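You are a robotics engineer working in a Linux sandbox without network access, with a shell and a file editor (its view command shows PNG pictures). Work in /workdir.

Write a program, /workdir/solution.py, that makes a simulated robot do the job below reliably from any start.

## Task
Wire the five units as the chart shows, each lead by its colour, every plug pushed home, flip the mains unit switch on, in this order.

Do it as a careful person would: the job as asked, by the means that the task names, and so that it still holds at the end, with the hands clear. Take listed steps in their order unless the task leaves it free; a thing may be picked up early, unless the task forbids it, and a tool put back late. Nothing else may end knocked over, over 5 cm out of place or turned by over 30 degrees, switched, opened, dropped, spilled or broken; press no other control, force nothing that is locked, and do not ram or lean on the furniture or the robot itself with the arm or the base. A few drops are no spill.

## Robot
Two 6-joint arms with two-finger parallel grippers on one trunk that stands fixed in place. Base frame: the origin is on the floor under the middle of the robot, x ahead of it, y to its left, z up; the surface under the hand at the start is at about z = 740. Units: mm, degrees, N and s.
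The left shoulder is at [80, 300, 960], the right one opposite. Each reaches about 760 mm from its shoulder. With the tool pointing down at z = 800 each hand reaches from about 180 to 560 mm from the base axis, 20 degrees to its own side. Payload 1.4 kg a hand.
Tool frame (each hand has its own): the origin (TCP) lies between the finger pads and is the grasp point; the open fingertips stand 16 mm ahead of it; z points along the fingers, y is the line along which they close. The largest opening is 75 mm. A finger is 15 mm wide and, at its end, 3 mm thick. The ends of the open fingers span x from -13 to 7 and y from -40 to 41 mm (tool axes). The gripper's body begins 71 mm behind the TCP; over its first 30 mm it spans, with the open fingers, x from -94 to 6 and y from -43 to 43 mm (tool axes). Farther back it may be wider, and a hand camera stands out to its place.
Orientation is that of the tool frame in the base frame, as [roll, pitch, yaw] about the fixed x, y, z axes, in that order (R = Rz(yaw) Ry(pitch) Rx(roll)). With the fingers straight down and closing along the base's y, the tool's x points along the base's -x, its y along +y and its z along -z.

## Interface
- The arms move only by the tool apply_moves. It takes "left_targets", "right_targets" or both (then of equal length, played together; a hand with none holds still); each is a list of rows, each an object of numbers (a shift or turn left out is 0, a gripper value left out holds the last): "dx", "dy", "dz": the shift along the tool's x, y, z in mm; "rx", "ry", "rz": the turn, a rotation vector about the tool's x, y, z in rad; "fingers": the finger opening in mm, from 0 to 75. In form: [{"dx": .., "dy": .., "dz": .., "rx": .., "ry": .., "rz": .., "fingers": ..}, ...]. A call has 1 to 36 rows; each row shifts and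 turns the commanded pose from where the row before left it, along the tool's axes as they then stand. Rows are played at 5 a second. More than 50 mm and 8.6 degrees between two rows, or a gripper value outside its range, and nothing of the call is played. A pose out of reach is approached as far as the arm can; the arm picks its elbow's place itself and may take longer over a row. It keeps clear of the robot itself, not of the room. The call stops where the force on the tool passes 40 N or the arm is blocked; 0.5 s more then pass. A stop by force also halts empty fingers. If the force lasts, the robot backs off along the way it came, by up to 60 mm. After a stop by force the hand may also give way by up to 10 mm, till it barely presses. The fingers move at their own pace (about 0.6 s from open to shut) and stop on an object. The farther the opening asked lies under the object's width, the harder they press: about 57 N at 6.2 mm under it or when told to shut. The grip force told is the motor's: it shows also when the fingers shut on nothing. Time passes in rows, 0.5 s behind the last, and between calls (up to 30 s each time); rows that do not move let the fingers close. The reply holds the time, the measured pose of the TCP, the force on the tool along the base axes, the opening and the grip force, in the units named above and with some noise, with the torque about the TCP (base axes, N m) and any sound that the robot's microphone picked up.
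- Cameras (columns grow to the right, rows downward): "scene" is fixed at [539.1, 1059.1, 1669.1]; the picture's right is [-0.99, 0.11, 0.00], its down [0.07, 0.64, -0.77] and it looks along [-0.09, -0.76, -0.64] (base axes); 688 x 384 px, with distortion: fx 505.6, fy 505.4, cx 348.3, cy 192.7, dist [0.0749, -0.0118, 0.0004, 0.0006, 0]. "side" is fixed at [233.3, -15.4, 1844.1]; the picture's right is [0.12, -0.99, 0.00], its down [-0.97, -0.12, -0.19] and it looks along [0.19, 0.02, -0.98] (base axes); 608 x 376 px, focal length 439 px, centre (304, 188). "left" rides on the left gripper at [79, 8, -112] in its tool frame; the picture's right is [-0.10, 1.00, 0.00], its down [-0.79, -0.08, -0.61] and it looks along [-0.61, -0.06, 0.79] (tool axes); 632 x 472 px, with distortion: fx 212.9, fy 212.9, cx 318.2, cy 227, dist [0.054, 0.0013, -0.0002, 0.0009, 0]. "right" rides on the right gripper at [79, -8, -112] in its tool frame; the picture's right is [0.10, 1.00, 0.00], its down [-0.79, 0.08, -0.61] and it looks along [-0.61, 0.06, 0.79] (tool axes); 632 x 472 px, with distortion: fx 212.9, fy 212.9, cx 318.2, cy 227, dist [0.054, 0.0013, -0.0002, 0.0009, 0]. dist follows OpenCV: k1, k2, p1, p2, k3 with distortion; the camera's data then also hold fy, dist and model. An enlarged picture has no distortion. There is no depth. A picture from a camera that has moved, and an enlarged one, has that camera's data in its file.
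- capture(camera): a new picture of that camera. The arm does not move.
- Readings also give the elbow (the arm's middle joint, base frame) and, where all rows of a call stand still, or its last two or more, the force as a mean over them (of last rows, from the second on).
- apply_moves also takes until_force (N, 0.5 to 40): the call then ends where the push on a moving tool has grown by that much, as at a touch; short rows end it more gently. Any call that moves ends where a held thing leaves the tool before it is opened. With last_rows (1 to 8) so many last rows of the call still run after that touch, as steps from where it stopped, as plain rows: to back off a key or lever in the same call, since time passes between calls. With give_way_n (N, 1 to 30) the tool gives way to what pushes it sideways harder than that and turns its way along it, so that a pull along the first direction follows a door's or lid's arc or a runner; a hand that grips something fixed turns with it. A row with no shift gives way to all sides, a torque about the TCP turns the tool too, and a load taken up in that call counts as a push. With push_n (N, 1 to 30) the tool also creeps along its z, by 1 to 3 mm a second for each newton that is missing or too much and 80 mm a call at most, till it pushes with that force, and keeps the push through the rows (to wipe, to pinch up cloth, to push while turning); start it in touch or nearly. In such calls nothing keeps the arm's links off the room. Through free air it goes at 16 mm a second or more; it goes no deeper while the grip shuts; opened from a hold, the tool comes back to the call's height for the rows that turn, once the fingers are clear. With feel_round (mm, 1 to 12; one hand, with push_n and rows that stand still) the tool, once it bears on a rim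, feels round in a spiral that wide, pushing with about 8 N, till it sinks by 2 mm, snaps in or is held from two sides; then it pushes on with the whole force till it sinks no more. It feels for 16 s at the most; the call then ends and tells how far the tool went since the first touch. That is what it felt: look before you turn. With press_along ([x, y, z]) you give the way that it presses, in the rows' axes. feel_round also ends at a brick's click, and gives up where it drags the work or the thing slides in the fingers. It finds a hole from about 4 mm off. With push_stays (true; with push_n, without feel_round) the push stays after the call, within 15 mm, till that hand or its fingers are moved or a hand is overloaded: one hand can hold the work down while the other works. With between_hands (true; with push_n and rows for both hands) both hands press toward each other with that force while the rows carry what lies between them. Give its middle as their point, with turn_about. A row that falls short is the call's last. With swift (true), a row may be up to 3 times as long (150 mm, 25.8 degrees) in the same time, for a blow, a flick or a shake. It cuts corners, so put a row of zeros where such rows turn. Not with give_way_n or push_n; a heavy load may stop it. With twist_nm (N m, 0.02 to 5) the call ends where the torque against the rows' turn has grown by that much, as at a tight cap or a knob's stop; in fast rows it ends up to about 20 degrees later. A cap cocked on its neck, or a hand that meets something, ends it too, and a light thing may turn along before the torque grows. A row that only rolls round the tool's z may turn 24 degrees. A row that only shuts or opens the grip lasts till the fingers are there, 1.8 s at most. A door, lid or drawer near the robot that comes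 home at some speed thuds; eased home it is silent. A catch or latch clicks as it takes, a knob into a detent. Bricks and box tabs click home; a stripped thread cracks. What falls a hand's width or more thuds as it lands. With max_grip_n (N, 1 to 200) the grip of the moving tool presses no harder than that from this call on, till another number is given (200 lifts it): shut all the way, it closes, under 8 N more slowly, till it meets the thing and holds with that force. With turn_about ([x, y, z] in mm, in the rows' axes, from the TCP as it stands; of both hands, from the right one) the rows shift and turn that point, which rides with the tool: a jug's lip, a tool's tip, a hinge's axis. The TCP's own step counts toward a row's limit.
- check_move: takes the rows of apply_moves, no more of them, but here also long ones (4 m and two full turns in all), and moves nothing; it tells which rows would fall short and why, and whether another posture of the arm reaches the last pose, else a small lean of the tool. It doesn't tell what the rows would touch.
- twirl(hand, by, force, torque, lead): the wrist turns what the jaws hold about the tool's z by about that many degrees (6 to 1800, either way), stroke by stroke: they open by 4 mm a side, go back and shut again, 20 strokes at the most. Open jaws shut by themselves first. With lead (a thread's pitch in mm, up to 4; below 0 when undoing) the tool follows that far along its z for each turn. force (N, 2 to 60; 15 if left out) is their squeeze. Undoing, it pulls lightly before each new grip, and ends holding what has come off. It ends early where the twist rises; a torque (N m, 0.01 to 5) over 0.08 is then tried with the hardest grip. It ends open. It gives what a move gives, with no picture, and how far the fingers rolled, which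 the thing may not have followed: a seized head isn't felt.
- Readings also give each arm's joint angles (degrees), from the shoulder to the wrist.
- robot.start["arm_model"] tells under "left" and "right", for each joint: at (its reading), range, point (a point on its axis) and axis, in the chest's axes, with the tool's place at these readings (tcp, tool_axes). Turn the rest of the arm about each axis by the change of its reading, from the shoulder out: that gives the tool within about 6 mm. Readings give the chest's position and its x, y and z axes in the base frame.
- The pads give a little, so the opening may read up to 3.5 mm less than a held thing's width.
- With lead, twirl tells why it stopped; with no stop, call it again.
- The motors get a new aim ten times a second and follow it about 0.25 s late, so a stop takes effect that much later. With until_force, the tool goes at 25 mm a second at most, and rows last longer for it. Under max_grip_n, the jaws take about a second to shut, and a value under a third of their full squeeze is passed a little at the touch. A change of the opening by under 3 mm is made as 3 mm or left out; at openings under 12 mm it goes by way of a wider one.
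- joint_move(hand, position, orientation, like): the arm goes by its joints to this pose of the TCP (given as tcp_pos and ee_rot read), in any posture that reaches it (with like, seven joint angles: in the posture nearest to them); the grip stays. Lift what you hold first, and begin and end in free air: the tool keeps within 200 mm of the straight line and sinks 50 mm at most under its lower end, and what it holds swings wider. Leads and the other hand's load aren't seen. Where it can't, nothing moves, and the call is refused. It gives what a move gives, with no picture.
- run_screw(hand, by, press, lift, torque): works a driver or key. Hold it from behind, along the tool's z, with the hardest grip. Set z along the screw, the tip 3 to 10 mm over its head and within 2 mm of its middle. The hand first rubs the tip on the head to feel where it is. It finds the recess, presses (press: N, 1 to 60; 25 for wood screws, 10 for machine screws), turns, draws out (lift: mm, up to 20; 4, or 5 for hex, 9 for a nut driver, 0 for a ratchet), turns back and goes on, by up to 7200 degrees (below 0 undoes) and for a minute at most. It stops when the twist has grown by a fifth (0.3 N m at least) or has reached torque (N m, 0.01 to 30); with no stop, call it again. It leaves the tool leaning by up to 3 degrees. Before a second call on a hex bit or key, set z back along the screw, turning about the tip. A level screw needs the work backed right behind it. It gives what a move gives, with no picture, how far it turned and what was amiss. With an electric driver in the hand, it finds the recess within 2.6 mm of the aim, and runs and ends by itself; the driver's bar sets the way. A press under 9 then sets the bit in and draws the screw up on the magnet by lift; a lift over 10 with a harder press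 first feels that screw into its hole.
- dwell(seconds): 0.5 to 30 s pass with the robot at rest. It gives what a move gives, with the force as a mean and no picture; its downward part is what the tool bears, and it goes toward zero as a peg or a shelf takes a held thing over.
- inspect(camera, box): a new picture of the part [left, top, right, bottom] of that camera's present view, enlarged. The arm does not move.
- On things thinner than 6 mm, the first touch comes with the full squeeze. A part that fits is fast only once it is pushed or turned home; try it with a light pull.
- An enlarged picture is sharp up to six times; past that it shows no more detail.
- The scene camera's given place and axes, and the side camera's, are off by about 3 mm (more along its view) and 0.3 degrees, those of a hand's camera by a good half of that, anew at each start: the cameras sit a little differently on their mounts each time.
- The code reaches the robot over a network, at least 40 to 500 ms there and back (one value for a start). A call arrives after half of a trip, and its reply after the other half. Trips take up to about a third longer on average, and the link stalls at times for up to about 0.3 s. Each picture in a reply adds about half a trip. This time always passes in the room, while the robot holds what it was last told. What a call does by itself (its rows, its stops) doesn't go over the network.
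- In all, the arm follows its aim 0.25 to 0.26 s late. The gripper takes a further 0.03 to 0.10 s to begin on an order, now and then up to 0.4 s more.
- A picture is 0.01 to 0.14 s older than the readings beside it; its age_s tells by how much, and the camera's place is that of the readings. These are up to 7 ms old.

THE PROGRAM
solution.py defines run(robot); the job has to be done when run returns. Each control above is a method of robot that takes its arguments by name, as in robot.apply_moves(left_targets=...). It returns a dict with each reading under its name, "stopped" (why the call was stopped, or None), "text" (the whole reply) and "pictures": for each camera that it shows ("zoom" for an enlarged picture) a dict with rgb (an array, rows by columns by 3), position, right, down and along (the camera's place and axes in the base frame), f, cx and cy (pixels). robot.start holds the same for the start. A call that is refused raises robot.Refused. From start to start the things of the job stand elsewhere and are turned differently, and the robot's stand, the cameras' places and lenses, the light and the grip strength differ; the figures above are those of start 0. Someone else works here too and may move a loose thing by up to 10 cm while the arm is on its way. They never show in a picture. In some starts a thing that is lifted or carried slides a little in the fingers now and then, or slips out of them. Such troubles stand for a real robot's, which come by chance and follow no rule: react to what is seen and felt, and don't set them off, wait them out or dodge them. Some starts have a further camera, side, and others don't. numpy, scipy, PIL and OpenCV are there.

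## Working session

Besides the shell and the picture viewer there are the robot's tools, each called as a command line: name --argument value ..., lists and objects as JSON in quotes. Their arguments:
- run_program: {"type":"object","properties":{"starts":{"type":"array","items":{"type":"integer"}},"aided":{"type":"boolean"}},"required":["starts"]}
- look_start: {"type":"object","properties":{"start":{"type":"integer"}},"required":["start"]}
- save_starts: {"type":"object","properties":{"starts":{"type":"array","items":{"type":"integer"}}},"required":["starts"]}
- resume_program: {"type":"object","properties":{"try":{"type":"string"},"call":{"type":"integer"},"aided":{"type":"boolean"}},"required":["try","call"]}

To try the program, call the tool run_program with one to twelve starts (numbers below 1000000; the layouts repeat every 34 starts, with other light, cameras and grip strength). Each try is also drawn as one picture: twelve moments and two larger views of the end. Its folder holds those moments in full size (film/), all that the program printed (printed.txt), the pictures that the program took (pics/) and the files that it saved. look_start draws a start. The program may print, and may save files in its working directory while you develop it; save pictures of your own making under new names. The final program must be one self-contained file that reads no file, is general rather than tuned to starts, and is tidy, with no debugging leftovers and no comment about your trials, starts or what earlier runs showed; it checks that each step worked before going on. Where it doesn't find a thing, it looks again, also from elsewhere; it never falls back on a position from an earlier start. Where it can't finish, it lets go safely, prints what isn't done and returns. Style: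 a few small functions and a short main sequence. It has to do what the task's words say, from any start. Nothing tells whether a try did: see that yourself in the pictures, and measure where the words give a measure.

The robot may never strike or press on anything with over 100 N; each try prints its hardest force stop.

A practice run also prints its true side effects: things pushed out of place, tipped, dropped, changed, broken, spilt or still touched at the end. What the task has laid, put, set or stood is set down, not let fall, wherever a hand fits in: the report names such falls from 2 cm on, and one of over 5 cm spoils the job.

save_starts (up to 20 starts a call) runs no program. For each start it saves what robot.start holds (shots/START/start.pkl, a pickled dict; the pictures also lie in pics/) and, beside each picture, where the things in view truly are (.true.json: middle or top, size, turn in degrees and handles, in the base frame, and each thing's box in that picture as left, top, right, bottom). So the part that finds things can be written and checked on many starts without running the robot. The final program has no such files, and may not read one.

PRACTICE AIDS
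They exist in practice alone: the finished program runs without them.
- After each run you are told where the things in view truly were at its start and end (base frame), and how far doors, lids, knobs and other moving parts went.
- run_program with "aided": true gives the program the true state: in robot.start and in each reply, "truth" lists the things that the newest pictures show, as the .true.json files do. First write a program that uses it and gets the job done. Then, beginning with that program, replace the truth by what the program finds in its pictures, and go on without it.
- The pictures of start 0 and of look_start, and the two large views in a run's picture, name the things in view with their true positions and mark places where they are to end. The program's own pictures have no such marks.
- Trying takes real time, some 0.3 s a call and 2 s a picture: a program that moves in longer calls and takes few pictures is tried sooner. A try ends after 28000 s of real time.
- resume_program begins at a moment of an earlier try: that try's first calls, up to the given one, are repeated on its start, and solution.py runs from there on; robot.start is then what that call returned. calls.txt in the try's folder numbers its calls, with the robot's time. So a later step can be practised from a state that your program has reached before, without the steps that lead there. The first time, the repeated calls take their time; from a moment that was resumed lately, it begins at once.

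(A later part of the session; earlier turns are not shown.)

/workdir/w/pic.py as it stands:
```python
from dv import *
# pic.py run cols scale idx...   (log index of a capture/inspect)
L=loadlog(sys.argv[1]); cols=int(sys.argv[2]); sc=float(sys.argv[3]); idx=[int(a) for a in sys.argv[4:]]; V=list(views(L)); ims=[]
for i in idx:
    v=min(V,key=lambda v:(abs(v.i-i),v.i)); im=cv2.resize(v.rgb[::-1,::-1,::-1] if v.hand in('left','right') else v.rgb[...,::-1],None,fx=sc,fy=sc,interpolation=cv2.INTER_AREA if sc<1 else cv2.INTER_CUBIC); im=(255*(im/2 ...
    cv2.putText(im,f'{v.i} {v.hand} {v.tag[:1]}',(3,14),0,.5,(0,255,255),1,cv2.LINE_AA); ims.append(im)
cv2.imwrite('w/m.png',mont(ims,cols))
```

```bash
cd /workdir; python3 w/sum.py 018_start3 018_start14 | cut -c1-520
```

```text
## /018_start14
14 r POWER/r (474,-478|-60) g0,-40,0: h0.96 L1.0 h0.93 w19.2 h0.97 L1.0 h0.89 COMB24 w14.0 H0.84 SLID f.68/.87 f.51/.91 -28.8 -30.6 -30.8 -31.0 MISS f.56/.78 f.44/.77 -26.1 -26.0 -25.4 -25.2 MISS f.46/.83 f.47/.82 -19.4 -17.9 -16.3 -14.9 p16:-14.7 p19:-14.4 p22:-14.4 p25:-14.0 p28:-13.0 p30:-13.1 p30:4.2! p30:1.8! p32:-0.4! p32:-1.4! NO SNAP seated POWER 0.18
94 y START/l (466,-64|-90) g0,-40,0: h1.0 L1.0 h0.98 w13.0 H0.9 f.91/.92 f.91/.95 1.8 4.3 6.6 10.1 p16:11.2 p19:13.5 p22:15.7* HOME
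129 y KEY/l (428,278|70) g0,-40,0: h0.95 L1.0 h0.97 w13.5 H0.83 f.82/.94 f.76/.88 1.3 6.1 10.3 15.3* HOME
160 g COIL/r (506,-258|-70) g13,-40,-5 MOVE LEAD: h0.84 L1.0 h0.87 w0.0 h0.81 L1.0 h0.8 COMB24 w0.0 h0.83 L0.99 h0.84 COMB42 w0.0 <green lead: the fingers did not close on the plug>
195 r POWER/r (466,-316|-100) g0,0,0 MOVE: h0.95 L1.0 h0.95 w13.0
214 r POWER/r (446,-310|-10) g0,-40,0: h0.93 L1.0 h0.94 w14.0 H0.88 SLID f.88/.89 f.9/.9 3.5 5.0 6.3 7.7 p16:8.5 p19:9.8 p22:11.6* HOME
248 w LOGIC/l (382,-58|-80) g0,-40,0: h0.88 L1.0 h0.89 w13.0 H0.88 f.85/.93 f.87/.91 2.0 3.8 5.8 7.5 p16:12.1* HOME
281 w SUPPLY/r (338,130|110) g0,-40,0: h0.9 L1.0 h0.9 w13.2 H0.87 f.81/.89 f.83/.87 1.9 4.0 6.2 8.0 p16:12.4* HOME
314 g COIL/r (516,-290|-50) g28,-20,-5 MOVE LEAD: h0.8 L0.99 h0.78 w0.0 <green lead: the fingers did not close on the plug>
333 r LOAD/r (312,-58|100) g0,-40,0: h0.94 L1.0 h0.96 w13.0 H0.81 f.85/.87 f.83/.88 4.2 5.4 7.1 7.8 p16:8.7 p19:9.5 p22:13.0* HOME
368 g COIL/r (514,-288|-50) g28,-20,-5 MOVE LEAD: h0.85 L1.0 h0.59 w0.0 <green lead: the fingers did not close on the plug>
387 b PULSE/r (336,-234|-120) g-28,0,178 MOVE: h0.94 L0.0pin h0.96 w14.5
406 b STEP/r (504,32|60) g-27,-39,10 MOVE: h1.0 L1.0 h0.7 w14.5 REFUSED
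426 b PULSE/r (354,-238|-90) g0,-20,0 MOVE: h1.0 L1.0 h1.0 w14.0
445 b PULSE/r (408,-242|-20) g0,-40,0: h1.0 L1.0 h0.82 w14.0 H0.76 f.83/.84 f.81/.84 3.3 6.1 9.0 13.2* HOME
476 b STEP/l (444,72|30) g0,-40,0: h0.86 L1.0 h0.83 w2.0 h0.83 L1.0 h0.99 COMB24 w14.0 H0.67 f.67/.86 f.65/.85 1.7 3.4 5.5 8.3* HOME
516 g COIL/r (514,-288|-50) g28,-20,-5 MOVE LEAD: h0.79 L1.0 h0.7 w0.0 <green lead: the fingers did not close on the plug>
535 g COIL/r (510,-286|-50) g28,-20,-5 MOVE LEAD: h0.76 L0.99 h0.72 w0.0 h0.83 L1.0 h0.91 COMB24 w2.2
562 g COIL/r (450,-332|10) g0,-40,0: h0.87 L1.0 h0.93 w13.0 H0.79 f.79/.89 f.71/.87 4.6 9.3 11.4 15.6 p16:17.6 p19:18.6 p22:19.6 p25:19.3! p28:21.8! p30:26.7! p30:27.7! p30:30.3*! HOME
601 g MOTOR/r (322,-228|130) g0,0,0 MOVE: h0.93 L1.0 h0.93 w13.2
620 g MOTOR/r (406,-228|30) g0,-40,0: h0.92 L0.75 h0.98 w14.0 H0.88 f.84/.86 f.84/.92 2.3 5.4 11.3 18.6 p16:21.8 p19:27.1 p22:31.5* HOME knob 0.9 11.3 8.8 w10.8 s6:2.2 s10:15.3 s14:16.9 s18:16.6 knob 0.94 11.2 -8.9 <All plugs are home and the switch is on.> <real 1527>
## s/018_start3
14 y KEY/l (460,160|50) g0,-40,0: h0.57 <yellow lead: no plug where one was seen>
27 w LOGIC/l (496,130|-70) g13,-40,-5 MOVE: h0.97 L0.91 h0.96 w13.6
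46 g MOTOR/r (470,14|90) g0,-40,0: h0.91 L0.99 h0.98 w13.0 H0.9 f.79/.91 f.75/.89 3.2 8.2 11.8 14.5 p16:17.5 p19:19.6 p22:20.8 p25:22.0 p28:25.3! p30:27.7! p30:29.2! p30:30.9*! HOME
86 g COIL/r (444,-318|-60) g0,-40,0: h0.94 L1.0 h0.99 w13.4 H0.84 SLID f.85/.93 f.79/.92 2.4 7.7 10.3 12.7 p16:13.6 p19:20.3 p22:29.4* HOME
120 w LOGIC/l (400,176|-20) g0,-40,0: h0.87 L1.0 h0.86 w13.2 H0.81 f.69/.93 f.85/.95 3.3 4.2 6.6 10.4* HOME
152 w SUPPLY/l (328,228|110) g0,18,0 MOVE: h0.89 L0.93 h1.0 w13.2
171 w SUPPLY/l (368,208|50) g0,-40,0: h0.86 L0.99 h0.81 w13.2 H0.71 SLID f.71/.93 f.79/.91 3.2 4.1 5.6 10.1* HOME
202 b STEP/l (406,128|70) g0,-34,0: h0.97 L1.0 h1.0 w13.9 H0.76 f.75/.88 f.78/.87 -0.9 -0.6 -0.8 -0.7 MISS f.83/.89 f.87/.88 2.8 3.7 7.2 8.9 p16:9.7 p19:11.4 p22:13.5* HOME
249 b PULSE/l (354,-140|-100) g0,-40,0: h0.98 L1.0 h1.0 w14.1 H0.91 f.91/.78 f.82/.82 2.7 3.5 6.8 9.1 p16:13.6* HOME
282 r LOAD/r (442,-26|70) g0,-40,0: h0.84 L1.0 h0.89 w13.2 H0.69 f.71/.83 f.74/.75 6.2 8.5 11.2 16.1* HOME
314 r POWER/l (310,-146|-120) g0,-20,0 MOVE: h0.95 L1.0 h0.97 w13.0
334 r POWER/r (374,-142|-60) g0,-40,0: h0.94 L1.0 h0.93 w13.6 H0.87 f.81/.87 f.76/.81 2.0 3.6 5.7 6.9 p16:9.0 p19:11.6* HOME
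368 y KEY/l (450,148|-130) g14,0,0 MOVE: h0.52 <yellow lead: no plug where one was seen>
381 y START/l (422,40|-110) g0,-20,0 MOVE: h0.83 L1.0 h0.83 w13.0
401 y KEY/l (444,318|70) g0,-40,0: h0.92 L1.0 h0.91 w13.2 H0.8 f.73/.89 f.81/.82 0.1 2.3 6.2 9.4 p16:12.6* HOME
433 y START/l (432,128|-90) g0,-40,0: h0.77 L1.0 h0.92 w13.2 H0.79 f.7/.76 f.61/.85 -14.3 -10.8 -9.1 -8.8 p16:-0.8 p19:0.2 p22:0.1 p25:0.1 p28:-16.5! p30:-12.3! p30:-7.4! p30:-4.7! p32:-5.0! p32:-10.1! MISS f.65/.84 SLID f.71/.82 4.6 5.0 5.1 4.5 p16:4.5 p19:4.6 p22:4.6 p25:-1.9! p28:-6.2! p30:-7.8! p30:-9.5! p30:-7.6! p32:-6.1! p32:-8.5! MISS f.67/.77 f.65/.83 3.6 4.2 4.0 3.9 p16:3.6 p19:3.5 p22:3.6 p25:3.6 p28:-4.1! p30:-10.8! p30:-11.5! p30:-12.6! p32:-8.9! p32:-13.4! MISS f.74/.86 f.68/.81 3.5 3.8 3.5 3.5 MISS <
538 y START/l (438,158|-30) g0,-40,0: h0.64 L1.0 h0.73 w13.3 H0.85 f.84/.84 f.85/.88 0.2 3.4 6.9 9.5 p16:11.0 p19:13.7* HOME knob 0.87 11.1 9.1 w11.6 s6:5.1 s10:17.5 s14:18.5 knob 0.85 11.4 -8.7 <All plugs are home and the switch is on.> <real 1842>
```

```bash
cd /workdir; grep -E "^4[3-6][0-9] " runs/018_start3/printed.txt | grep -v push | cut -c1-190 | head -16;  grep -E "^([2-5][0-9]|8[0-9]) " runs/018_start14/printed.txt | grep  "fit\|take\|held" | cut -c1-190| head; python3 w/pic.py 018_start3 3 0.7 436 439 445 448 449 468; mv w/m.png w/m1.png;  python3 w/pic.py 018_start14 3 0.7 17 24 27 31 32 35; python3 -c "
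import cv2,numpy as np; cv2.imwrite('w/m.png',np.vstack([cv2.imread('w/m1.png'),cv2.imread('w/m.png')]))"
```

```text
433 t924 survey  y(432,128|-90 1.31) ~y(480,286|-100 1.11) ~g(492,-254|-50 0.53) ~w(230,220|90 1.18) ~r(488,38|10 0.52) ~b(498,-32|-50 0.97)
433 t924 == yellow [432. 128.] -90 START left [  0. -40.   0.] 
436 t932 hover 0.77 [ 5.6  1.1  9.   3.2 -0.2 10.8]
436 t932   lead -1.0 1.0
438 t941 hover 0.92 [ 0.5  1.8  2.8  4.8  0.8 -1.2]
439 t946 take 0 [ 2.1  1.5  1.6  0.2 -0.1  0.4]
440 t947 width 13.2
441 t947 held 0.79 [-2.5  1.1 -2.8 -1.7  4.9  1.3]
445 t958 fit 0.7 0.76 tip [-34.1 -85.1   4.2  -7.4   0.2 -14.9] dheld [ 0.2 -0.5  0.3  1.  -0.2 -0.3] [([470.0, 156.0, 783.0], -106.0, 90)]
448 t966 fit 0.61 0.85 tip [-26.5 -84.2   3.3 -11.2   4.5 -12.3] dheld [ 0.1 -0.1 -0.4  0.9 -0.  -0.1] [([477.0, 155.0, 785.0], -103.0, 87)]
449 t971   feel 3 -14.3 [-13.6 -69.9  -6.7  -9.8   2.6 -12.3] [-10.6 -10.9   6.3] set()
450 t976   feel 3 -10.8 [-10.1 -67.4  -1.   -9.3  -1.  -10.9] [ -4.9 -12.3   0.7] set()
451 t978   feel 8 -9.1 [ -7.1 -67.5   0.6  -9.5  -1.4 -11.2] [-12.1 -10.6   1.3] set()
452 t981   feel 13 -8.8 [ -5.6 -67.9   2.2  -9.7  -1.1 -11.5] [-16.   -8.    5.8] set()
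464 t1014 MISS
469 t1021 fit 0.65 0.84 tip [  2.3 -72.4  -1.7  -6.3  -3.   -9.3] dheld [-0.3 -0.1 -0.2  1.6 -1.  -0. ] [([503.0, 167.0, 777.0], -100.0, 92)]
20 t25 take 0 [ 5.8  0.3  1.3 -0.4 -1.4 -0.2]
28 t48 take 24 [-5.  21.8  1.2  1.   2.1  2.1]
30 t49 held 0.84 [-3.9 -0.4 -0.8  2.7  0.7  1.8]
34 t60 fit 0.68 0.87 tip [-32.   -1.9   5.5   5.4  11.6  -1.6] dheld [ 1.4  1.4  1.5  3.4 10.5 -1.4] [([500.0, -219.0, 785.0], -104.0, 93)]
37 t65 fit 0.51 0.91 tip [-30.6  -2.5 -18.    6.    6.9   0.2] dheld [ 0.2 -0.2  0.   1.1  0.6  0.1] [([501.0, -216.0, 767.0], -112.0, 106)]
46 t83 fit 0.56 0.78 tip [-28.4  -2.6 -17.3   5.1   3.5  -0.5] dheld [-0.  -0.3  0.  -0.8 -1.1 -0.2] [([498.0, -211.0, 776.0], -118.0, 126)]
49 t89 fit 0.44 0.77 tip [-27.6  -2.5 -18.8   4.1   4.6  -0.8] dheld [ 0.1  0.2  0.4 -1.4 -0.7 -0.3] [([498.0, -211.0, 776.0], -118.0, 128)]
58 t108 fit 0.46 0.83 tip [-21.    2.  -10.3   4.1   3.3  -0. ] dheld [ 0.3  0.   0.3 -1.1 -0.  -0. ] [([496.0, -208.0, 789.0], -145.0, 143)]
```

View /workdir/w/m.png

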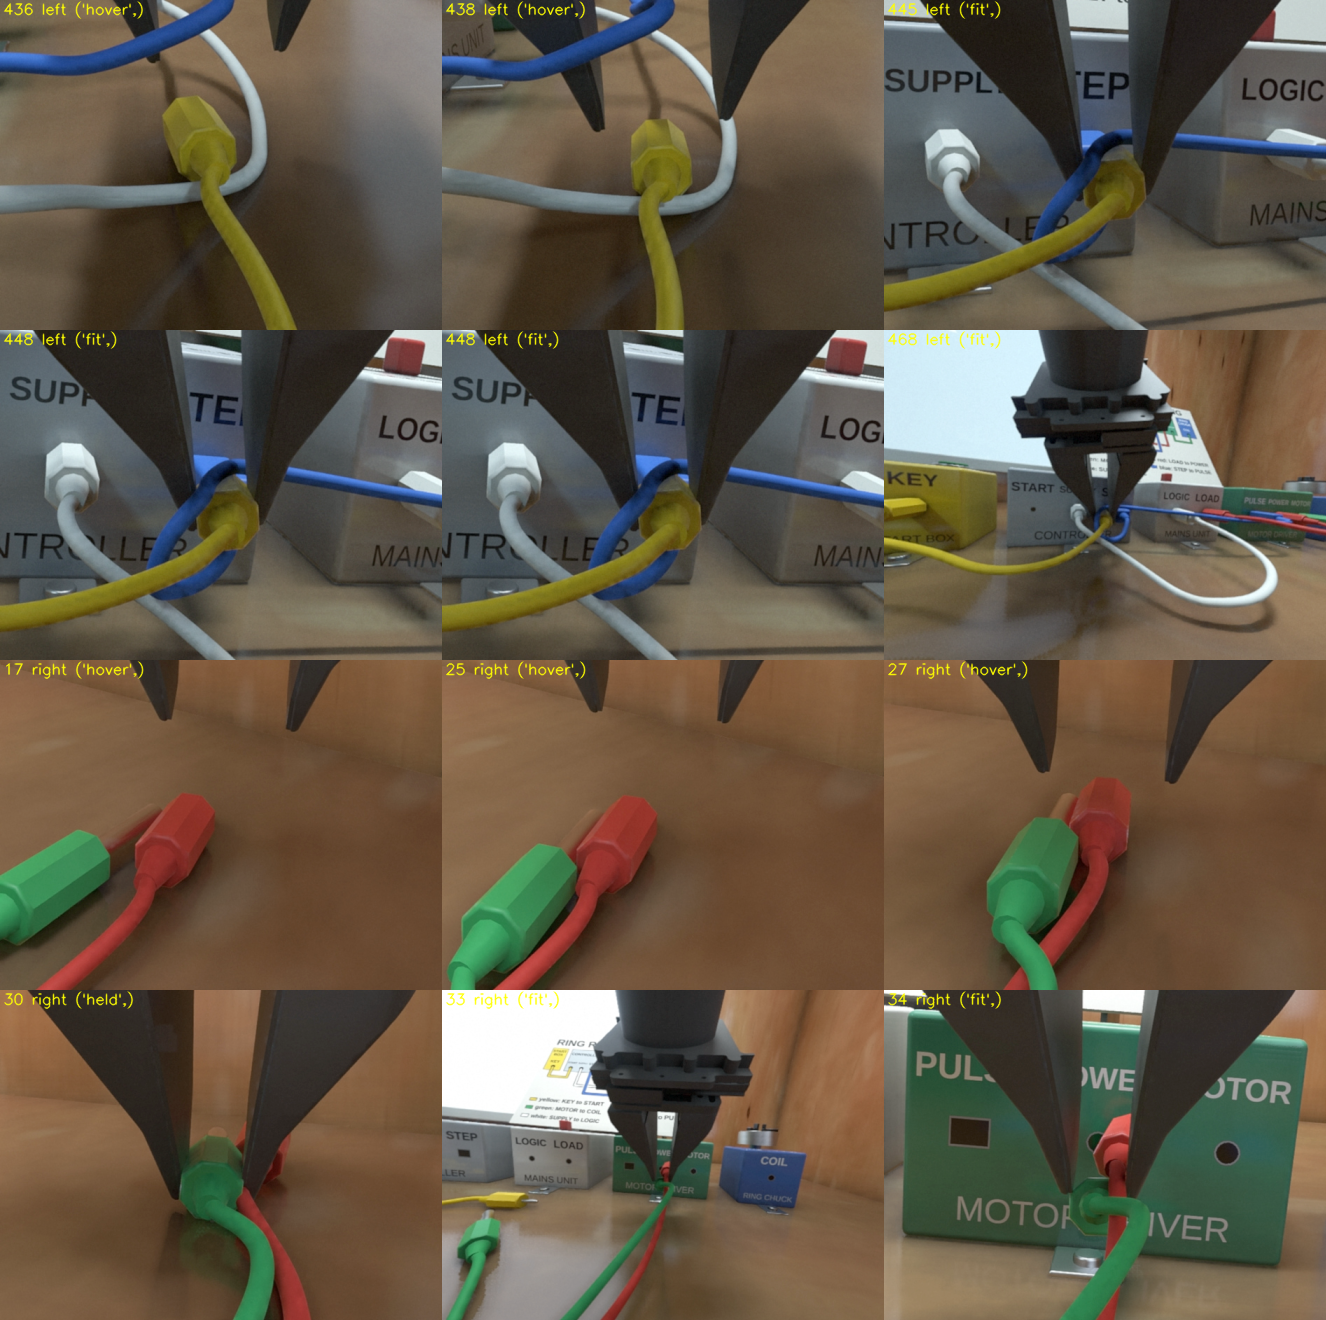

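```bash
cd /workdir && wc -l src/*.py w/dev.py w/ej.py && cat w/mk.sh && cat src/a_geo.py src/b_view.py src/c_arm.py
```

```text
  101 src/a_geo.py
  253 src/b_view.py
  162 src/c_arm.py
  128 src/d_find.py
  188 src/e_plan.py
  439 src/f_job.py
   25 w/dev.py
   32 w/ej.py
 1328 total
cd /workdir; cat src/*.py w/dev.py w/$1.py > solution.py; python3 -m pyflakes solution.py 2>/dev/null | head; python3 -c "import ast;ast.parse(open('solution.py').read())"
import itertools
from collections import Counter, namedtuple

import cv2
import numpy as np
from scipy.spatial.transform import Rotation

# ---------------------------------------------------------------- the things

TABLE = 740.0
# The row's frame: origin on the table under the middle of the mains unit's front, x into the units.
# name: (middle y, width, depth, height, colour)
UNITS = {"start box": (279.8, 60, 70, 73, "yellow"),
         "controller": (150, 135, 90, 78, "white"),
         "mains unit": (0, 100, 110, 78, "white"),
         "motor driver": (-150, 135, 90, 78, "green"),
         "ring chuck": (-294.8, 75, 75, 73, "blue")}
SOCKET_Z = 40.0
SOCKETS = {"KEY": 279.8, "START": 194, "SUPPLY": 150, "STEP": 106, "LOGIC": 24.2, "LOAD": -24.2,
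           "PULSE": -106, "POWER": -150, "MOTOR": -194, "COIL": -294.8}
CHART = {"yellow": ("KEY", "START"), "green": ("MOTOR", "COIL"), "white": ("SUPPLY", "LOGIC"),
         "red": ("LOAD", "POWER"), "blue": ("STEP", "PULSE")}
# A plug's frame: origin in the middle of its body, x along the pin, z up.
PIN = {"yellow": 14.0, "green": 30.0, "white": 10.0, "red": 10.0, "blue": 13.0}
BORE = {"yellow": 2.17, "green": 3.52, "white": 3.15, "red": 3.15, "blue": (6.4, 4.4)}
SHOULDER, BOOT, RADIUS = 13.0, 10.0, 7.0

# ---------------------------------------------------------------- geometry

DOWN = np.diag([-1.0, 1.0, -1.0])
inv, norm = np.linalg.inv, np.linalg.norm


def rotm(vector):
    return cv2.Rodrigues(np.array(vector, float))[0]


def rotv(matrix):
    return Rotation.from_matrix(matrix).as_rotvec()


def frame(rotation=np.eye(3), place=(0, 0, 0)):
    pose = np.eye(4)
    pose[:3, :3], pose[:3, 3] = rotation, place
    return pose


def shift(x=0.0, y=0.0, z=0.0):
    return frame(place=(x, y, z))


def turn(x=0.0, y=0.0, z=0.0):
    return frame(rotm(np.radians([x, y, z])))


def nudge(step):
    """The pose of a shift (mm) and a rotation vector (rad), or the poses of many."""
    poses = np.tile(np.eye(4), step.shape[:-1] + (1, 1))
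    poses[..., :3, :3], poses[..., :3, 3] = Rotation.from_rotvec(step[..., 3:]).as_matrix(), step[..., :3]
    return poses


def gap(goal, pose):
    """Shift and rotation vector from pose to goal, along the outer axes."""
    return np.r_[goal[:3, 3] - pose[:3, 3], rotv(goal[:3, :3] @ pose[:3, :3].T)]


def apply(pose, points):
    return np.asarray(points, float) @ pose[:3, :3].T + pose[:3, 3]


def apply_all(poses, points):
    return np.moveaxis(np.tensordot(poses[:, :3], np.insert(points, 3, 1, -1), (2, -1)), 1, -1)


def apart(pose, other):
    return norm(pose[:3, 3] - other[:3, 3])


def heading(pose):
    return np.degrees(np.arctan2(pose[1, 0], pose[0, 0]))


def unrolled(pose):
    """The pose turned about its x till its y lies nearest to the outer y."""
    return pose @ turn(x=np.degrees(np.arctan2(pose[1, 2], pose[1, 1])))


def corners(*spans):
    return np.array(list(itertools.product(*spans)), float)


def pieces(a, b, length, trim=0.0):
    """The line from a to b, shortened at both ends and cut into pieces of about that length."""
    a, b = np.asarray(a, float), np.asarray(b, float)
    full = norm(b - a)
    at = np.linspace(trim, full - trim, max(1, round((full - 2 * trim) / length)) + 1)
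    points = a + (b - a) * at[:, None] / full
    return np.stack([points[:-1], points[1:]], 1)


# ---------------------------------------------------------------- pictures

class View:
    """One picture with its camera."""

    def __init__(self, picture):
        self.rgb = picture["rgb"]
        self.size = np.array(self.rgb.shape[1::-1])
        axes = np.array([picture["right"], picture["down"], picture["along"]]).T
        self.pose = frame(Rotation.from_matrix(axes).as_matrix(), picture["position"])
        self.eye = self.pose[:3, 3]
        self.f = np.array([picture["f"], picture.get("fy", picture["f"])])
        self.centre = np.array([picture["cx"], picture["cy"]]) - 0.5
        self.dist = picture.get("dist", np.zeros(5))
        self.tone = cv2.GaussianBlur(np.log(self.rgb.astype(np.float32) + 20), (0, 0), 0.7)
        self.hidden = np.zeros(self.rgb.shape[:2], np.uint8)

    def move(self, by):
        self.pose = by @ self.pose
        self.eye = self.pose[:3, 3]

    def project(self, points):
        points = (points - self.eye) @ self.pose[:3, :3]
        x, y = np.moveaxis(points[..., :2] / np.maximum(points[..., 2:], 1e-3), -1, 0)
        k1, k2, p1, p2, _ = self.dist
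        r = np.minimum(x * x + y * y, 4)
        radial = 1 + r * (k1 + r * k2)
        return np.stack([x * radial + 2 * p1 * x * y + p2 * (r + 2 * x * x),
                         y * radial + 2 * p2 * x * y + p1 * (r + 2 * y * y)], -1) * self.f + self.centre

    def hide(self, points):
        """Rule out what the convex hull of these points covers."""
        hull = cv2.convexHull(np.clip(self.project(points), -2e4, 2e4).astype(np.int32))
        cv2.fillConvexPoly(self.hidden, hull, 1)

    def shows(self, pixels):
        inside = ((pixels > 2) & (pixels < self.size - 3)).all(-1)
        column, line = np.moveaxis(np.clip(pixels, 0, self.size - 1).astype(int), -1, 0)
        return inside & (self.hidden[line, column] == 0)


def sample(image, pixels):
    grid = pixels.reshape(len(pixels), -1, 2).astype(np.float32)
    values = cv2.remap(image, grid, None, cv2.INTER_LINEAR, borderMode=cv2.BORDER_REPLICATE)
    return values.reshape(pixels.shape[:-1] + image.shape[2:])


def find_edges(view, ends, reach):
    """For line pieces in the picture: the normal, the way along it to the best edge, and that edge's weight."""
    along = ends[:, 1] - ends[:, 0]
    normal = along[:, ::-1] * [1, -1] / np.maximum(norm(along, axis=1, keepdims=True), 1e-6)
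    offsets = np.arange(-reach - 2, reach + 3)
    grid = (ends[:, 0, None, None] + along[:, None, None] * np.linspace(0.1, 0.9, 5)[:, None, None]
            + normal[:, None, None] * offsets[:, None])
    profile = sample(view.tone, grid).mean(1)
    slope = norm(profile[:, 2:] - profile[:, :-2], axis=-1) / 2
    before, at, after = slope[:, :-2], slope[:, 1:-1], slope[:, 2:]
    merit = np.tanh(at / 0.15) * (at >= before) * (at >= after) * np.exp(-(offsets[2:-2] / reach) ** 2)
    best = np.arange(len(ends)), merit.argmax(1)
    bend = np.minimum(before[best] - 2 * at[best] + after[best], -1e-6)
    way = offsets[2:-2][best[1]] + np.clip((before[best] - after[best]) / (2 * bend), -1, 1)
    return normal, way, np.clip((at[best] - 0.012) / 0.04, 0, 1) * (merit[best] > 0)


def fit_edges(views, shape, start, prior, spread, reaches):
    """Lay a shape's edges on those in the pictures, staying near the prior pose within the spread (mm, degrees).

    Gives the pose and the share of the edges in sight that found their match."""
    pose, share = start, 0.0
    spread = np.r_[spread[:3], np.radians(spread[3:])]
    for reach in reaches:
        matches = []
        for view in views:
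            edges, trust = shape(apply(inv(pose), view.eye))
            ends = view.project(apply(pose, edges))
            seen = view.shows(ends).all(1)
            if seen.sum() >= 6:
                normal, way, weight = find_edges(view, ends[seen], reach)
                goal = (ends[seen].mean(1) * normal).sum(1) + way
                matches.append((view, edges[seen], normal, goal, weight, trust[seen]))
        if not matches:
            return pose, 0.0
        weight, trust = (np.concatenate([match[k] for match in matches]) for k in (4, 5))

        def misfit(trial):
            return np.concatenate([(view.project(apply(trial, edges)).mean(1) * normal).sum(1) - goal
                                   for view, edges, normal, goal, _, _ in matches])

        for _ in range(4):
            error = misfit(pose)
            slopes = np.array([misfit(pose @ nudge(step)) - error for step in np.diag(spread * 1e-3)]).T * 1e3
            firm = trust * weight / (max(0.6, reach / 4) ** 2 + error ** 2) / 2
            off = gap(inv(prior) @ pose, np.eye(4)) / spread
            step = np.linalg.solve((slopes.T * firm) @ slopes + np.eye(6), -(slopes.T * firm) @ error - off)
            pose = pose @ nudge(step * spread)
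        share = np.average(np.minimum(2 * weight, 1) * (abs(misfit(pose)) < 1.5), weights=trust)
    return pose, share


def likeness(rgb, colour):
    """How much each pixel looks like that colour, from 0 to 1."""
    hue, tint, light = np.moveaxis(cv2.cvtColor(rgb.astype(np.float32) / 255, cv2.COLOR_RGB2HSV), -1, 0)
    if colour == "white":
        warm = np.exp(-(((hue + 150) % 360 - 180) / 35) ** 2)
        return np.clip((0.42 - 0.17 * warm - tint) / 0.14, 0, 1) * np.clip((light - 0.3) / 0.2, 0, 1)
    middle, width = HUES[colour]
    near = np.clip((width - abs((hue - middle + 180) % 360 - 180)) / 6, 0, 1)
    return near * np.clip((tint - 0.3) / 0.2, 0, 1) * np.clip((light - 0.08) / 0.08, 0, 1)


HUES = {"yellow": (56, 17), "green": (142, 32), "red": (354, 18), "blue": (222, 22)}


def edge_scores(view, edges, poses, blur, colour=None):
    """For each of many poses, how well the picture has edges along these (and the colour inside them)."""
    tone = cv2.GaussianBlur(view.tone, (0, 0), blur)
    slope = np.dstack([cv2.Sobel(tone, -1, 1, 0), cv2.Sobel(tone, -1, 0, 1)]) * blur / 8
    ends = view.project(apply_all(poses, edges))
    along = ends[:, :, 1] - ends[:, :, 0]
    along /= np.maximum(norm(along, axis=-1, keepdims=True), 1e-6)
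    found = sample(slope, ends.mean(2))
    u, v = found[..., :3], found[..., 3:]
    across = norm(u * along[..., 1:] - v * along[..., :1], axis=-1)
    lengthwise = norm(u * along[..., :1] + v * along[..., 1:], axis=-1)
    score = np.tanh((across - lengthwise) / 0.07)
    if colour:
        like = cv2.GaussianBlur(likeness(view.rgb, colour), (0, 0), blur / 2)
        inward = along[..., ::-1] * [1, -1] * 2 * blur
        inward *= np.sign(((ends.mean((1, 2))[:, None] - ends.mean(2)) * inward).sum(-1, keepdims=True))
        score += sample(like, ends.mean(2) + inward) - 0.7 * sample(like, ends.mean(2) - inward)
    return (score * view.shows(ends.mean(2))).mean(1)


def search(view, edges, start, pivot, scatter, blurs, colour=None, count=2500):
    """The best of many poses scattered about the start (mm and degrees, in the pivot's frame), ever more closely."""
    steps, scatter = np.zeros((1, 6)), np.r_[scatter[:3], np.radians(scatter[3:])]
    for stage, blur in enumerate(blurs):
        steps = steps[RANDOM.integers(len(steps), size=count)] + RANDOM.normal(size=(count, 6)) * scatter * 0.4 ** stage
        poses = pivot @ nudge(steps) @ inv(pivot) @ start
        unlikely = ((steps / scatter) ** 2).sum(1) * 0.002
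        order = np.argsort(unlikely - edge_scores(view, edges, poses, blur, colour))
        steps = steps[order[:count // 50]]
    return poses[order[0]]


RANDOM = np.random.default_rng(0)


# ---------------------------------------------------------------- shapes

def unit_edges(name):
    """A unit's edges as (pieces, the two faces that meet there, trust), in the row's frame."""
    middle, width, depth, top, _ = UNITS[name]
    front, up = (-1, 0, 0), (0, 0, 1)
    left, right = middle + width / 2, middle - width / 2
    found = [(pieces((0, left, top), (0, right, top), 12, 3), (front, up), 0.3),
             (pieces((depth, left, top), (depth, right, top), 15, 3), (up, up), 0.5),
             (pieces((-23, middle - 12, 1.8), (-23, middle + 12, 1.8), 7, 1), (up, up), 0.6)]
    for y, side in ((left, 1), (right, -1)):
        found += [(pieces((0, y, 0), (0, middle + 12 * side, 0), 12, 3), (front, front), 0.5),
                  (pieces((0, y, 0), (0, y, top), 12, 3), (front, (0, side, 0)), 0.5),
                  (pieces((0, y, top), (depth, y, top), 15, 3), (up, up), 0.5),
                  (pieces((-23, middle + 12 * side, 1.8), (0, middle + 12 * side, 1.8), 7, 1), (up, up), 1)]
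    for colour, pair in CHART.items():
        for y in (SOCKETS[s] for s in pair if right < SOCKETS[s] < left):
            if colour == "blue":
                rim = np.array([(1, 1), (1, -1), (-1, -1), (-1, 1)]) * BORE[colour]
            else:
                angle = np.arange(10) * np.pi / 5
                rim = np.c_[np.cos(angle), np.sin(angle)] * BORE[colour] * 1.035
            rim = np.c_[np.zeros(len(rim)), rim] + (0, y, SOCKET_Z)
            found += [(pieces(a, b, 3.5), (front, front), 1.5) for a, b in zip(rim, np.roll(rim, 1, 0))]
    return found


ROW_PARTS = [(piece, faces, trust) for name in UNITS for part, faces, trust in unit_edges(name) for piece in part]
ROW_EDGES, ROW_FACES, ROW_TRUST = (np.array(column, float) for column in zip(*ROW_PARTS))
UNIT_BOXES = np.array([[(0, y - w / 2, 0), (d, y + w / 2, h)] for y, w, d, h, _ in UNITS.values()])


def seated_boxes(filled):
    return [np.array([(-42, -8, -8), (0, 8, 8)]) + (0, SOCKETS[socket], SOCKET_Z) for socket in filled]


def row_shape(origin, filled):
    """A function that gives the row's edges as seen from an eye, about this origin, and how far each is trusted."""
    def shape(eye):
        middles = ROW_EDGES.mean(1)
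        sight = eye + origin - middles
        sight = sight / norm(sight, axis=1, keepdims=True) + 1e-9
        seen = (ROW_FACES * sight[:, None]).sum(-1).max(1) > 0.12
        for low, high in [*(UNIT_BOXES + [(1, 1, -9), (-1, -1, -1)]), *seated_boxes(filled)]:
            a, b = (low - middles) / sight, (high - middles) / sight
            enter, leave = np.minimum(a, b).max(1), np.maximum(a, b).min(1)
            seen &= (enter > leave) | (leave < 0)
        return ROW_EDGES[seen] - origin, ROW_TRUST[seen]
    return shape


def plug_ring(colour, x, inset=0.0):
    """The corners of a plug's cross-section: a rounded square for the blue one, else an octagon."""
    if colour == "blue":
        angle = np.radians(np.arange(16) * 30 - np.arange(16) // 4 * 30)
        middles = np.repeat([(1, 1), (-1, 1), (-1, -1), (1, -1)], 4, 0) * (5.3, 4.8)
        ring = middles + np.c_[np.cos(angle), np.sin(angle)] * (2.2 - inset)
    else:
        angle = np.radians(np.arange(8) * 45 + 22.5)
        ring = np.c_[np.cos(angle), np.sin(angle)] * (RADIUS - inset) / np.cos(np.pi / 8)
    return np.c_[np.full(len(ring), x), ring]


def plug_shape(colour):
    """A function that gives a plug's edges as seen from an eye, and how far each is trusted."""
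    bevel = 2.2 if colour == "blue" else 1.0
    points = np.concatenate([plug_ring(colour, end * (SHOULDER - bevel * back), bevel * inset)
                             for back, inset in ((0, 1), (0.3, 0.3), (1, 0)) for end in (1, -1)])

    def shape(eye):
        sight = -eye / norm(eye)
        flat = (points - eye) / ((points - eye) @ sight)[:, None] @ np.linalg.svd(sight[None])[2][1:].T
        hull = points[cv2.convexHull((flat * 1e3).astype(np.float32), returnPoints=False).ravel()]
        parts = [(pieces(a, b, 1.5 + 0.08 * abs(a - b)[0]), min(1.0, norm(a - b) / 1.5))
                 for a, b in zip(hull, np.roll(hull, 1, 0)) if norm(a - b) > 0.7]
        ring = plug_ring(colour, np.sign(eye[0]) * (SHOULDER - RIM * bevel))
        before = np.roll(ring, 1, 0)
        facing = np.cross(ring - before, (1, 0, 0)) @ eye > norm(ring - before, axis=1) * (RADIUS + 0.1 * norm(eye))
        for k in np.flatnonzero(facing & (norm(ring - before, axis=1) > 3)):
            if abs(sight[0]) > 0.4:
                parts.append((pieces(ring[k], before[k], 1.5, 0.5), 0.7))
            if facing[k - 1] and colour != "blue":
                parts.append((pieces(before[k], before[k] * (-1, 1, 1), 6, 1), 0.5))
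        edges = np.concatenate([part for part, _ in parts])
        trust = np.concatenate([np.full(len(part), trust) for part, trust in parts])
        path = edges.mean(1) - sight * np.linspace(0, 45, 23)[:, None, None]
        back, aside = -SHOULDER - path[..., 0], norm(path[..., 1:], axis=-1)
        covered = ((back > 0) & (back < BOOT + 6) & (aside < np.maximum(4.6 - 0.14 * back, 3))
                   | (path[..., 0] > SHOULDER) & (path[..., 0] < SHOULDER + PIN[colour]) & (aside < 4)).any(0)
        return edges[~covered], trust[~covered]
    return shape


RIM = 0.8


def hand_parts(opening):
    """Convex parts that enclose the fingers and the gripper's body, in the tool's frame."""
    parts = [corners((-94, 8), (-48, 48), (-66, -100))]
    for side in (1, -1):
        for outline in ([(7, 3.5, 17), (-7, 3.5, 17), (7, 10, -6), (-27, 10, -6)],
                        [(7, 10, -6), (-27, 10, -6), (7, 31, -52), (-75, 31, -52), (7, 31, -70)]):
            parts.append(np.array([(x, side * (opening / 2 + y * outer), z)
                                   for x, y, z in outline for outer in (0, 1)]))
    return parts


# ---------------------------------------------------------------- the arms

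JOINTS = [0, 1, 3, 4, 5, 6]
STIFFNESS = np.array([80, 80, 80, 10, 10, 10]) * 1e3  # N mm for each radian
SHAKE = np.radians([0.9, 1.6, -1.3, 1.6, 1.3, 1.3])  # frees every joint from its friction
MOST_SAG = np.array([10, 10, 10, 0.04, 0.04, 0.04])


class Arm:
    """One arm: its kinematics, its last readings and the pose that it was last told to take (aim)."""

    def __init__(self, robot, hand):
        self.robot, self.hand, self.side = robot, hand, 1 if hand == "left" else -1
        model, chest = robot.start["arm_model"][hand], np.array(robot.start["chest position"])
        self.rest = np.radians(model["at"])[JOINTS]
        self.low, self.high = np.radians(model["range"])[JOINTS].T
        self.points = np.array(model["point"])[JOINTS] + chest
        self.axes = np.array([axis / norm(axis) for axis in np.array(model["axis"])[JOINTS]])
        self.rest_pose = frame(rotm(rotv(np.array(model["tool_axes"]).T)), model["tcp"] + chest)
        wrist = self.points[5] + self.axes[5] * ((self.points[4] - self.points[5]) @ self.axes[5])
        self.wrist = apply(inv(self.rest_pose), wrist)
        self.links = norm(np.diff([*self.points[1:4], wrist], axis=0), axis=1)
        self.zero = 0
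        self.zero = self.rest - self.inverse(self.rest_pose)
        self.sounds = set()
        self.read(robot.start)
        self.aim, self.sag = self.pose, np.zeros(6)
        self.camera = View(robot.start["pictures"][hand])  # in the tool's frame
        self.camera.move(inv(self.pose))

    def forward(self, angles):
        """The tool's pose at these joint angles, and the Jacobian."""
        pose, axes, points = np.eye(4), [], []
        for axis, point, angle in zip(self.axes, self.points, angles - self.rest):
            axes.append(pose[:3, :3] @ axis)
            points.append(apply(pose, point))
            rotation = rotm(axis * angle)
            pose = pose @ frame(rotation, point - rotation @ point)
        pose = pose @ self.rest_pose
        return pose, np.c_[np.cross(axes, pose[:3, 3] - points), axes].T

    def inverse(self, poses):
        """The joint angles for one pose or many, whatever the joints' limits."""
        x, y, z = (poses[..., :3, :3] @ self.wrist + poses[..., :3, 3] - self.points[0]).T
        yaw = np.arctan2(y, x)
        hand = Rotation.from_rotvec(np.multiply.outer(yaw, (0, 0, -1))).as_matrix() @ poses[..., :3, :3] @ DOWN
        pitch, swing, roll = Rotation.from_matrix(hand).as_euler("YXZ").T
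        (upper, fore, drop), shoulder = self.links, self.points[1] - self.points[0]
        out = np.hypot(x, y) - norm(shoulder[:2]) + drop * np.sin(pitch)
        up = z - shoulder[2] + drop * np.cos(pitch)
        bend = np.arccos(np.clip((out ** 2 + up ** 2 - upper ** 2 - fore ** 2) / (2 * upper * fore), -1, 1))
        lean = np.arctan2(out, up) - np.arctan2(fore * np.sin(bend), upper + fore * np.cos(bend))
        yaw, swing, roll = yaw * self.side, swing * self.side, roll * self.side
        return np.stack([-yaw, lean, bend, pitch - lean - bend, swing, roll], -1) + self.zero

    def leeway(self, poses):
        """For each pose, by how many degrees the joints stay off their limits and the elbow off being straight."""
        angles = self.inverse(poses)
        room = np.minimum(angles - self.low - np.radians([0, 0, 28, 0, 12, 0]), self.high - angles)
        return np.degrees(room.min(-1))

    def read(self, reply):
        def own(name):
            return reply[f"{self.hand}_{name}"]
        self.pose = frame(Rotation.from_euler("xyz", own("ee_rot"), degrees=True).as_matrix(), own("tcp_pos"))
        self.opening, self.stopped = own("width"), reply["stopped"]
        note_reply(self, reply)
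        if self.stopped:
            self.aim = self.pose

    def call(self, control, **arguments):
        """Use a control of the robot, and listen for a plug that snaps home or pops out."""
        reply = getattr(self.robot, control)(**arguments)
        heard = " ".join(text for text in reply["text"].splitlines() if text.startswith("heard"))
        self.sounds |= {sound for sound in ("snap", "pop") if sound in heard}
        return reply

    def travel(self, goal):
        """Go through free air, by the joints or else straight."""
        euler = Rotation.from_matrix(goal[:3, :3]).as_euler("xyz", degrees=True)
        self.sag = np.zeros(6)
        try:
            reply = self.call("joint_move", hand=self.hand, position=goal[:3, 3].tolist(), orientation=euler.tolist())
        except self.robot.Refused:
            note("REFUSED")
            return self.glide(goal, 30)
        self.aim = goal
        self.read(reply)

    def play(self, poses, fingers=None):
        """Go through these poses, five a second, with more between those that lie far apart."""
        poses = through([self.aim, *poses], 45)
        for first in range(0, len(poses), 36):
            rows = []
            for pose in poses[first:first + 36]:
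                step = gap(inv(self.aim) @ pose, np.eye(4))
                rows.append(dict(zip(("dx", "dy", "dz", "rx", "ry", "rz"), step.tolist())))
                self.aim = pose
            if fingers is not None:
                rows[0]["fingers"] = fingers
            self.read(self.call("apply_moves", **{self.hand + "_targets": rows}))
            if self.stopped:
                return

    def glide(self, goal, pace=20):
        self.play(line(self.aim, goal, pace))

    def settle(self, goal, fingers=None):
        """Come to rest at the goal, allowing for how far the last rests fell short."""
        aim = moved(goal, self.sag)
        self.play(line(self.aim, aim, 15) + self.shake([aim] * 12, 1.0, 0.3) + [aim], fingers)
        self.sag = np.clip(self.sag + 0.7 * gap(goal, self.pose), -MOST_SAG, MOST_SAG)

    def grip(self, opening):
        self.play([self.aim], opening)

    def bent(self, pose, change):
        """The pose with the joints turned by that much."""
        angles = self.inverse(pose)
        return self.forward(angles + change)[0] @ inv(self.forward(angles)[0]) @ pose

    def shake(self, poses, first, last):
        """These poses with every joint swung to and fro, so that friction holds none aside."""
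        sizes = np.linspace(first, last, len(poses)) * (-1) ** np.arange(len(poses))
        return [self.bent(pose, SHAKE * size) for pose, size in zip(poses, sizes)]

    def pressing(self, pose, point, force, torque):
        """The aim at which the soft joints, with the tool held at this pose, load its point with force and torque."""
        load = np.r_[force, torque + np.cross(pose[:3, :3] @ point, force)]
        return self.bent(pose, self.forward(self.inverse(pose))[1].T @ load / STIFFNESS)

    def look(self):
        return View(self.call("capture", camera=self.hand)["pictures"][self.hand])

    def zoom(self, point, times):
        """An enlarged picture about that point."""
        half = self.camera.size / times / 2
        pixel = np.clip(self.camera.project(apply(inv(self.pose), point)), half, self.camera.size - half)
        box = np.r_[pixel - half, pixel + half].round().astype(int).tolist()
        return View(self.call("inspect", camera=self.hand, box=box)["pictures"]["zoom"])

    def hide_in(self, *views):
        for view, part in itertools.product(views, hand_parts(self.opening)):
            view.hide(apply(self.pose, part))


def line(start, goal, pace):
    """Poses along the straight way, no farther apart than the pace (mm)."""
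    way = gap(goal, start)
    count = int(max(norm(way[:3]) / pace, norm(way[3:]) / min(0.13, pace / 100))) + 1
    return [moved(start, way * (k + 1) / count) for k in range(count)]


def through(stops, pace):
    return [pose for a, b in zip(stops, stops[1:]) for pose in line(a, b, pace)]


def moved(pose, way):
    """The pose after a shift and a turn about its own origin, along the outer axes."""
    return frame(rotm(way[3:]) @ pose[:3, :3], pose[:3, 3] + way[:3])
```

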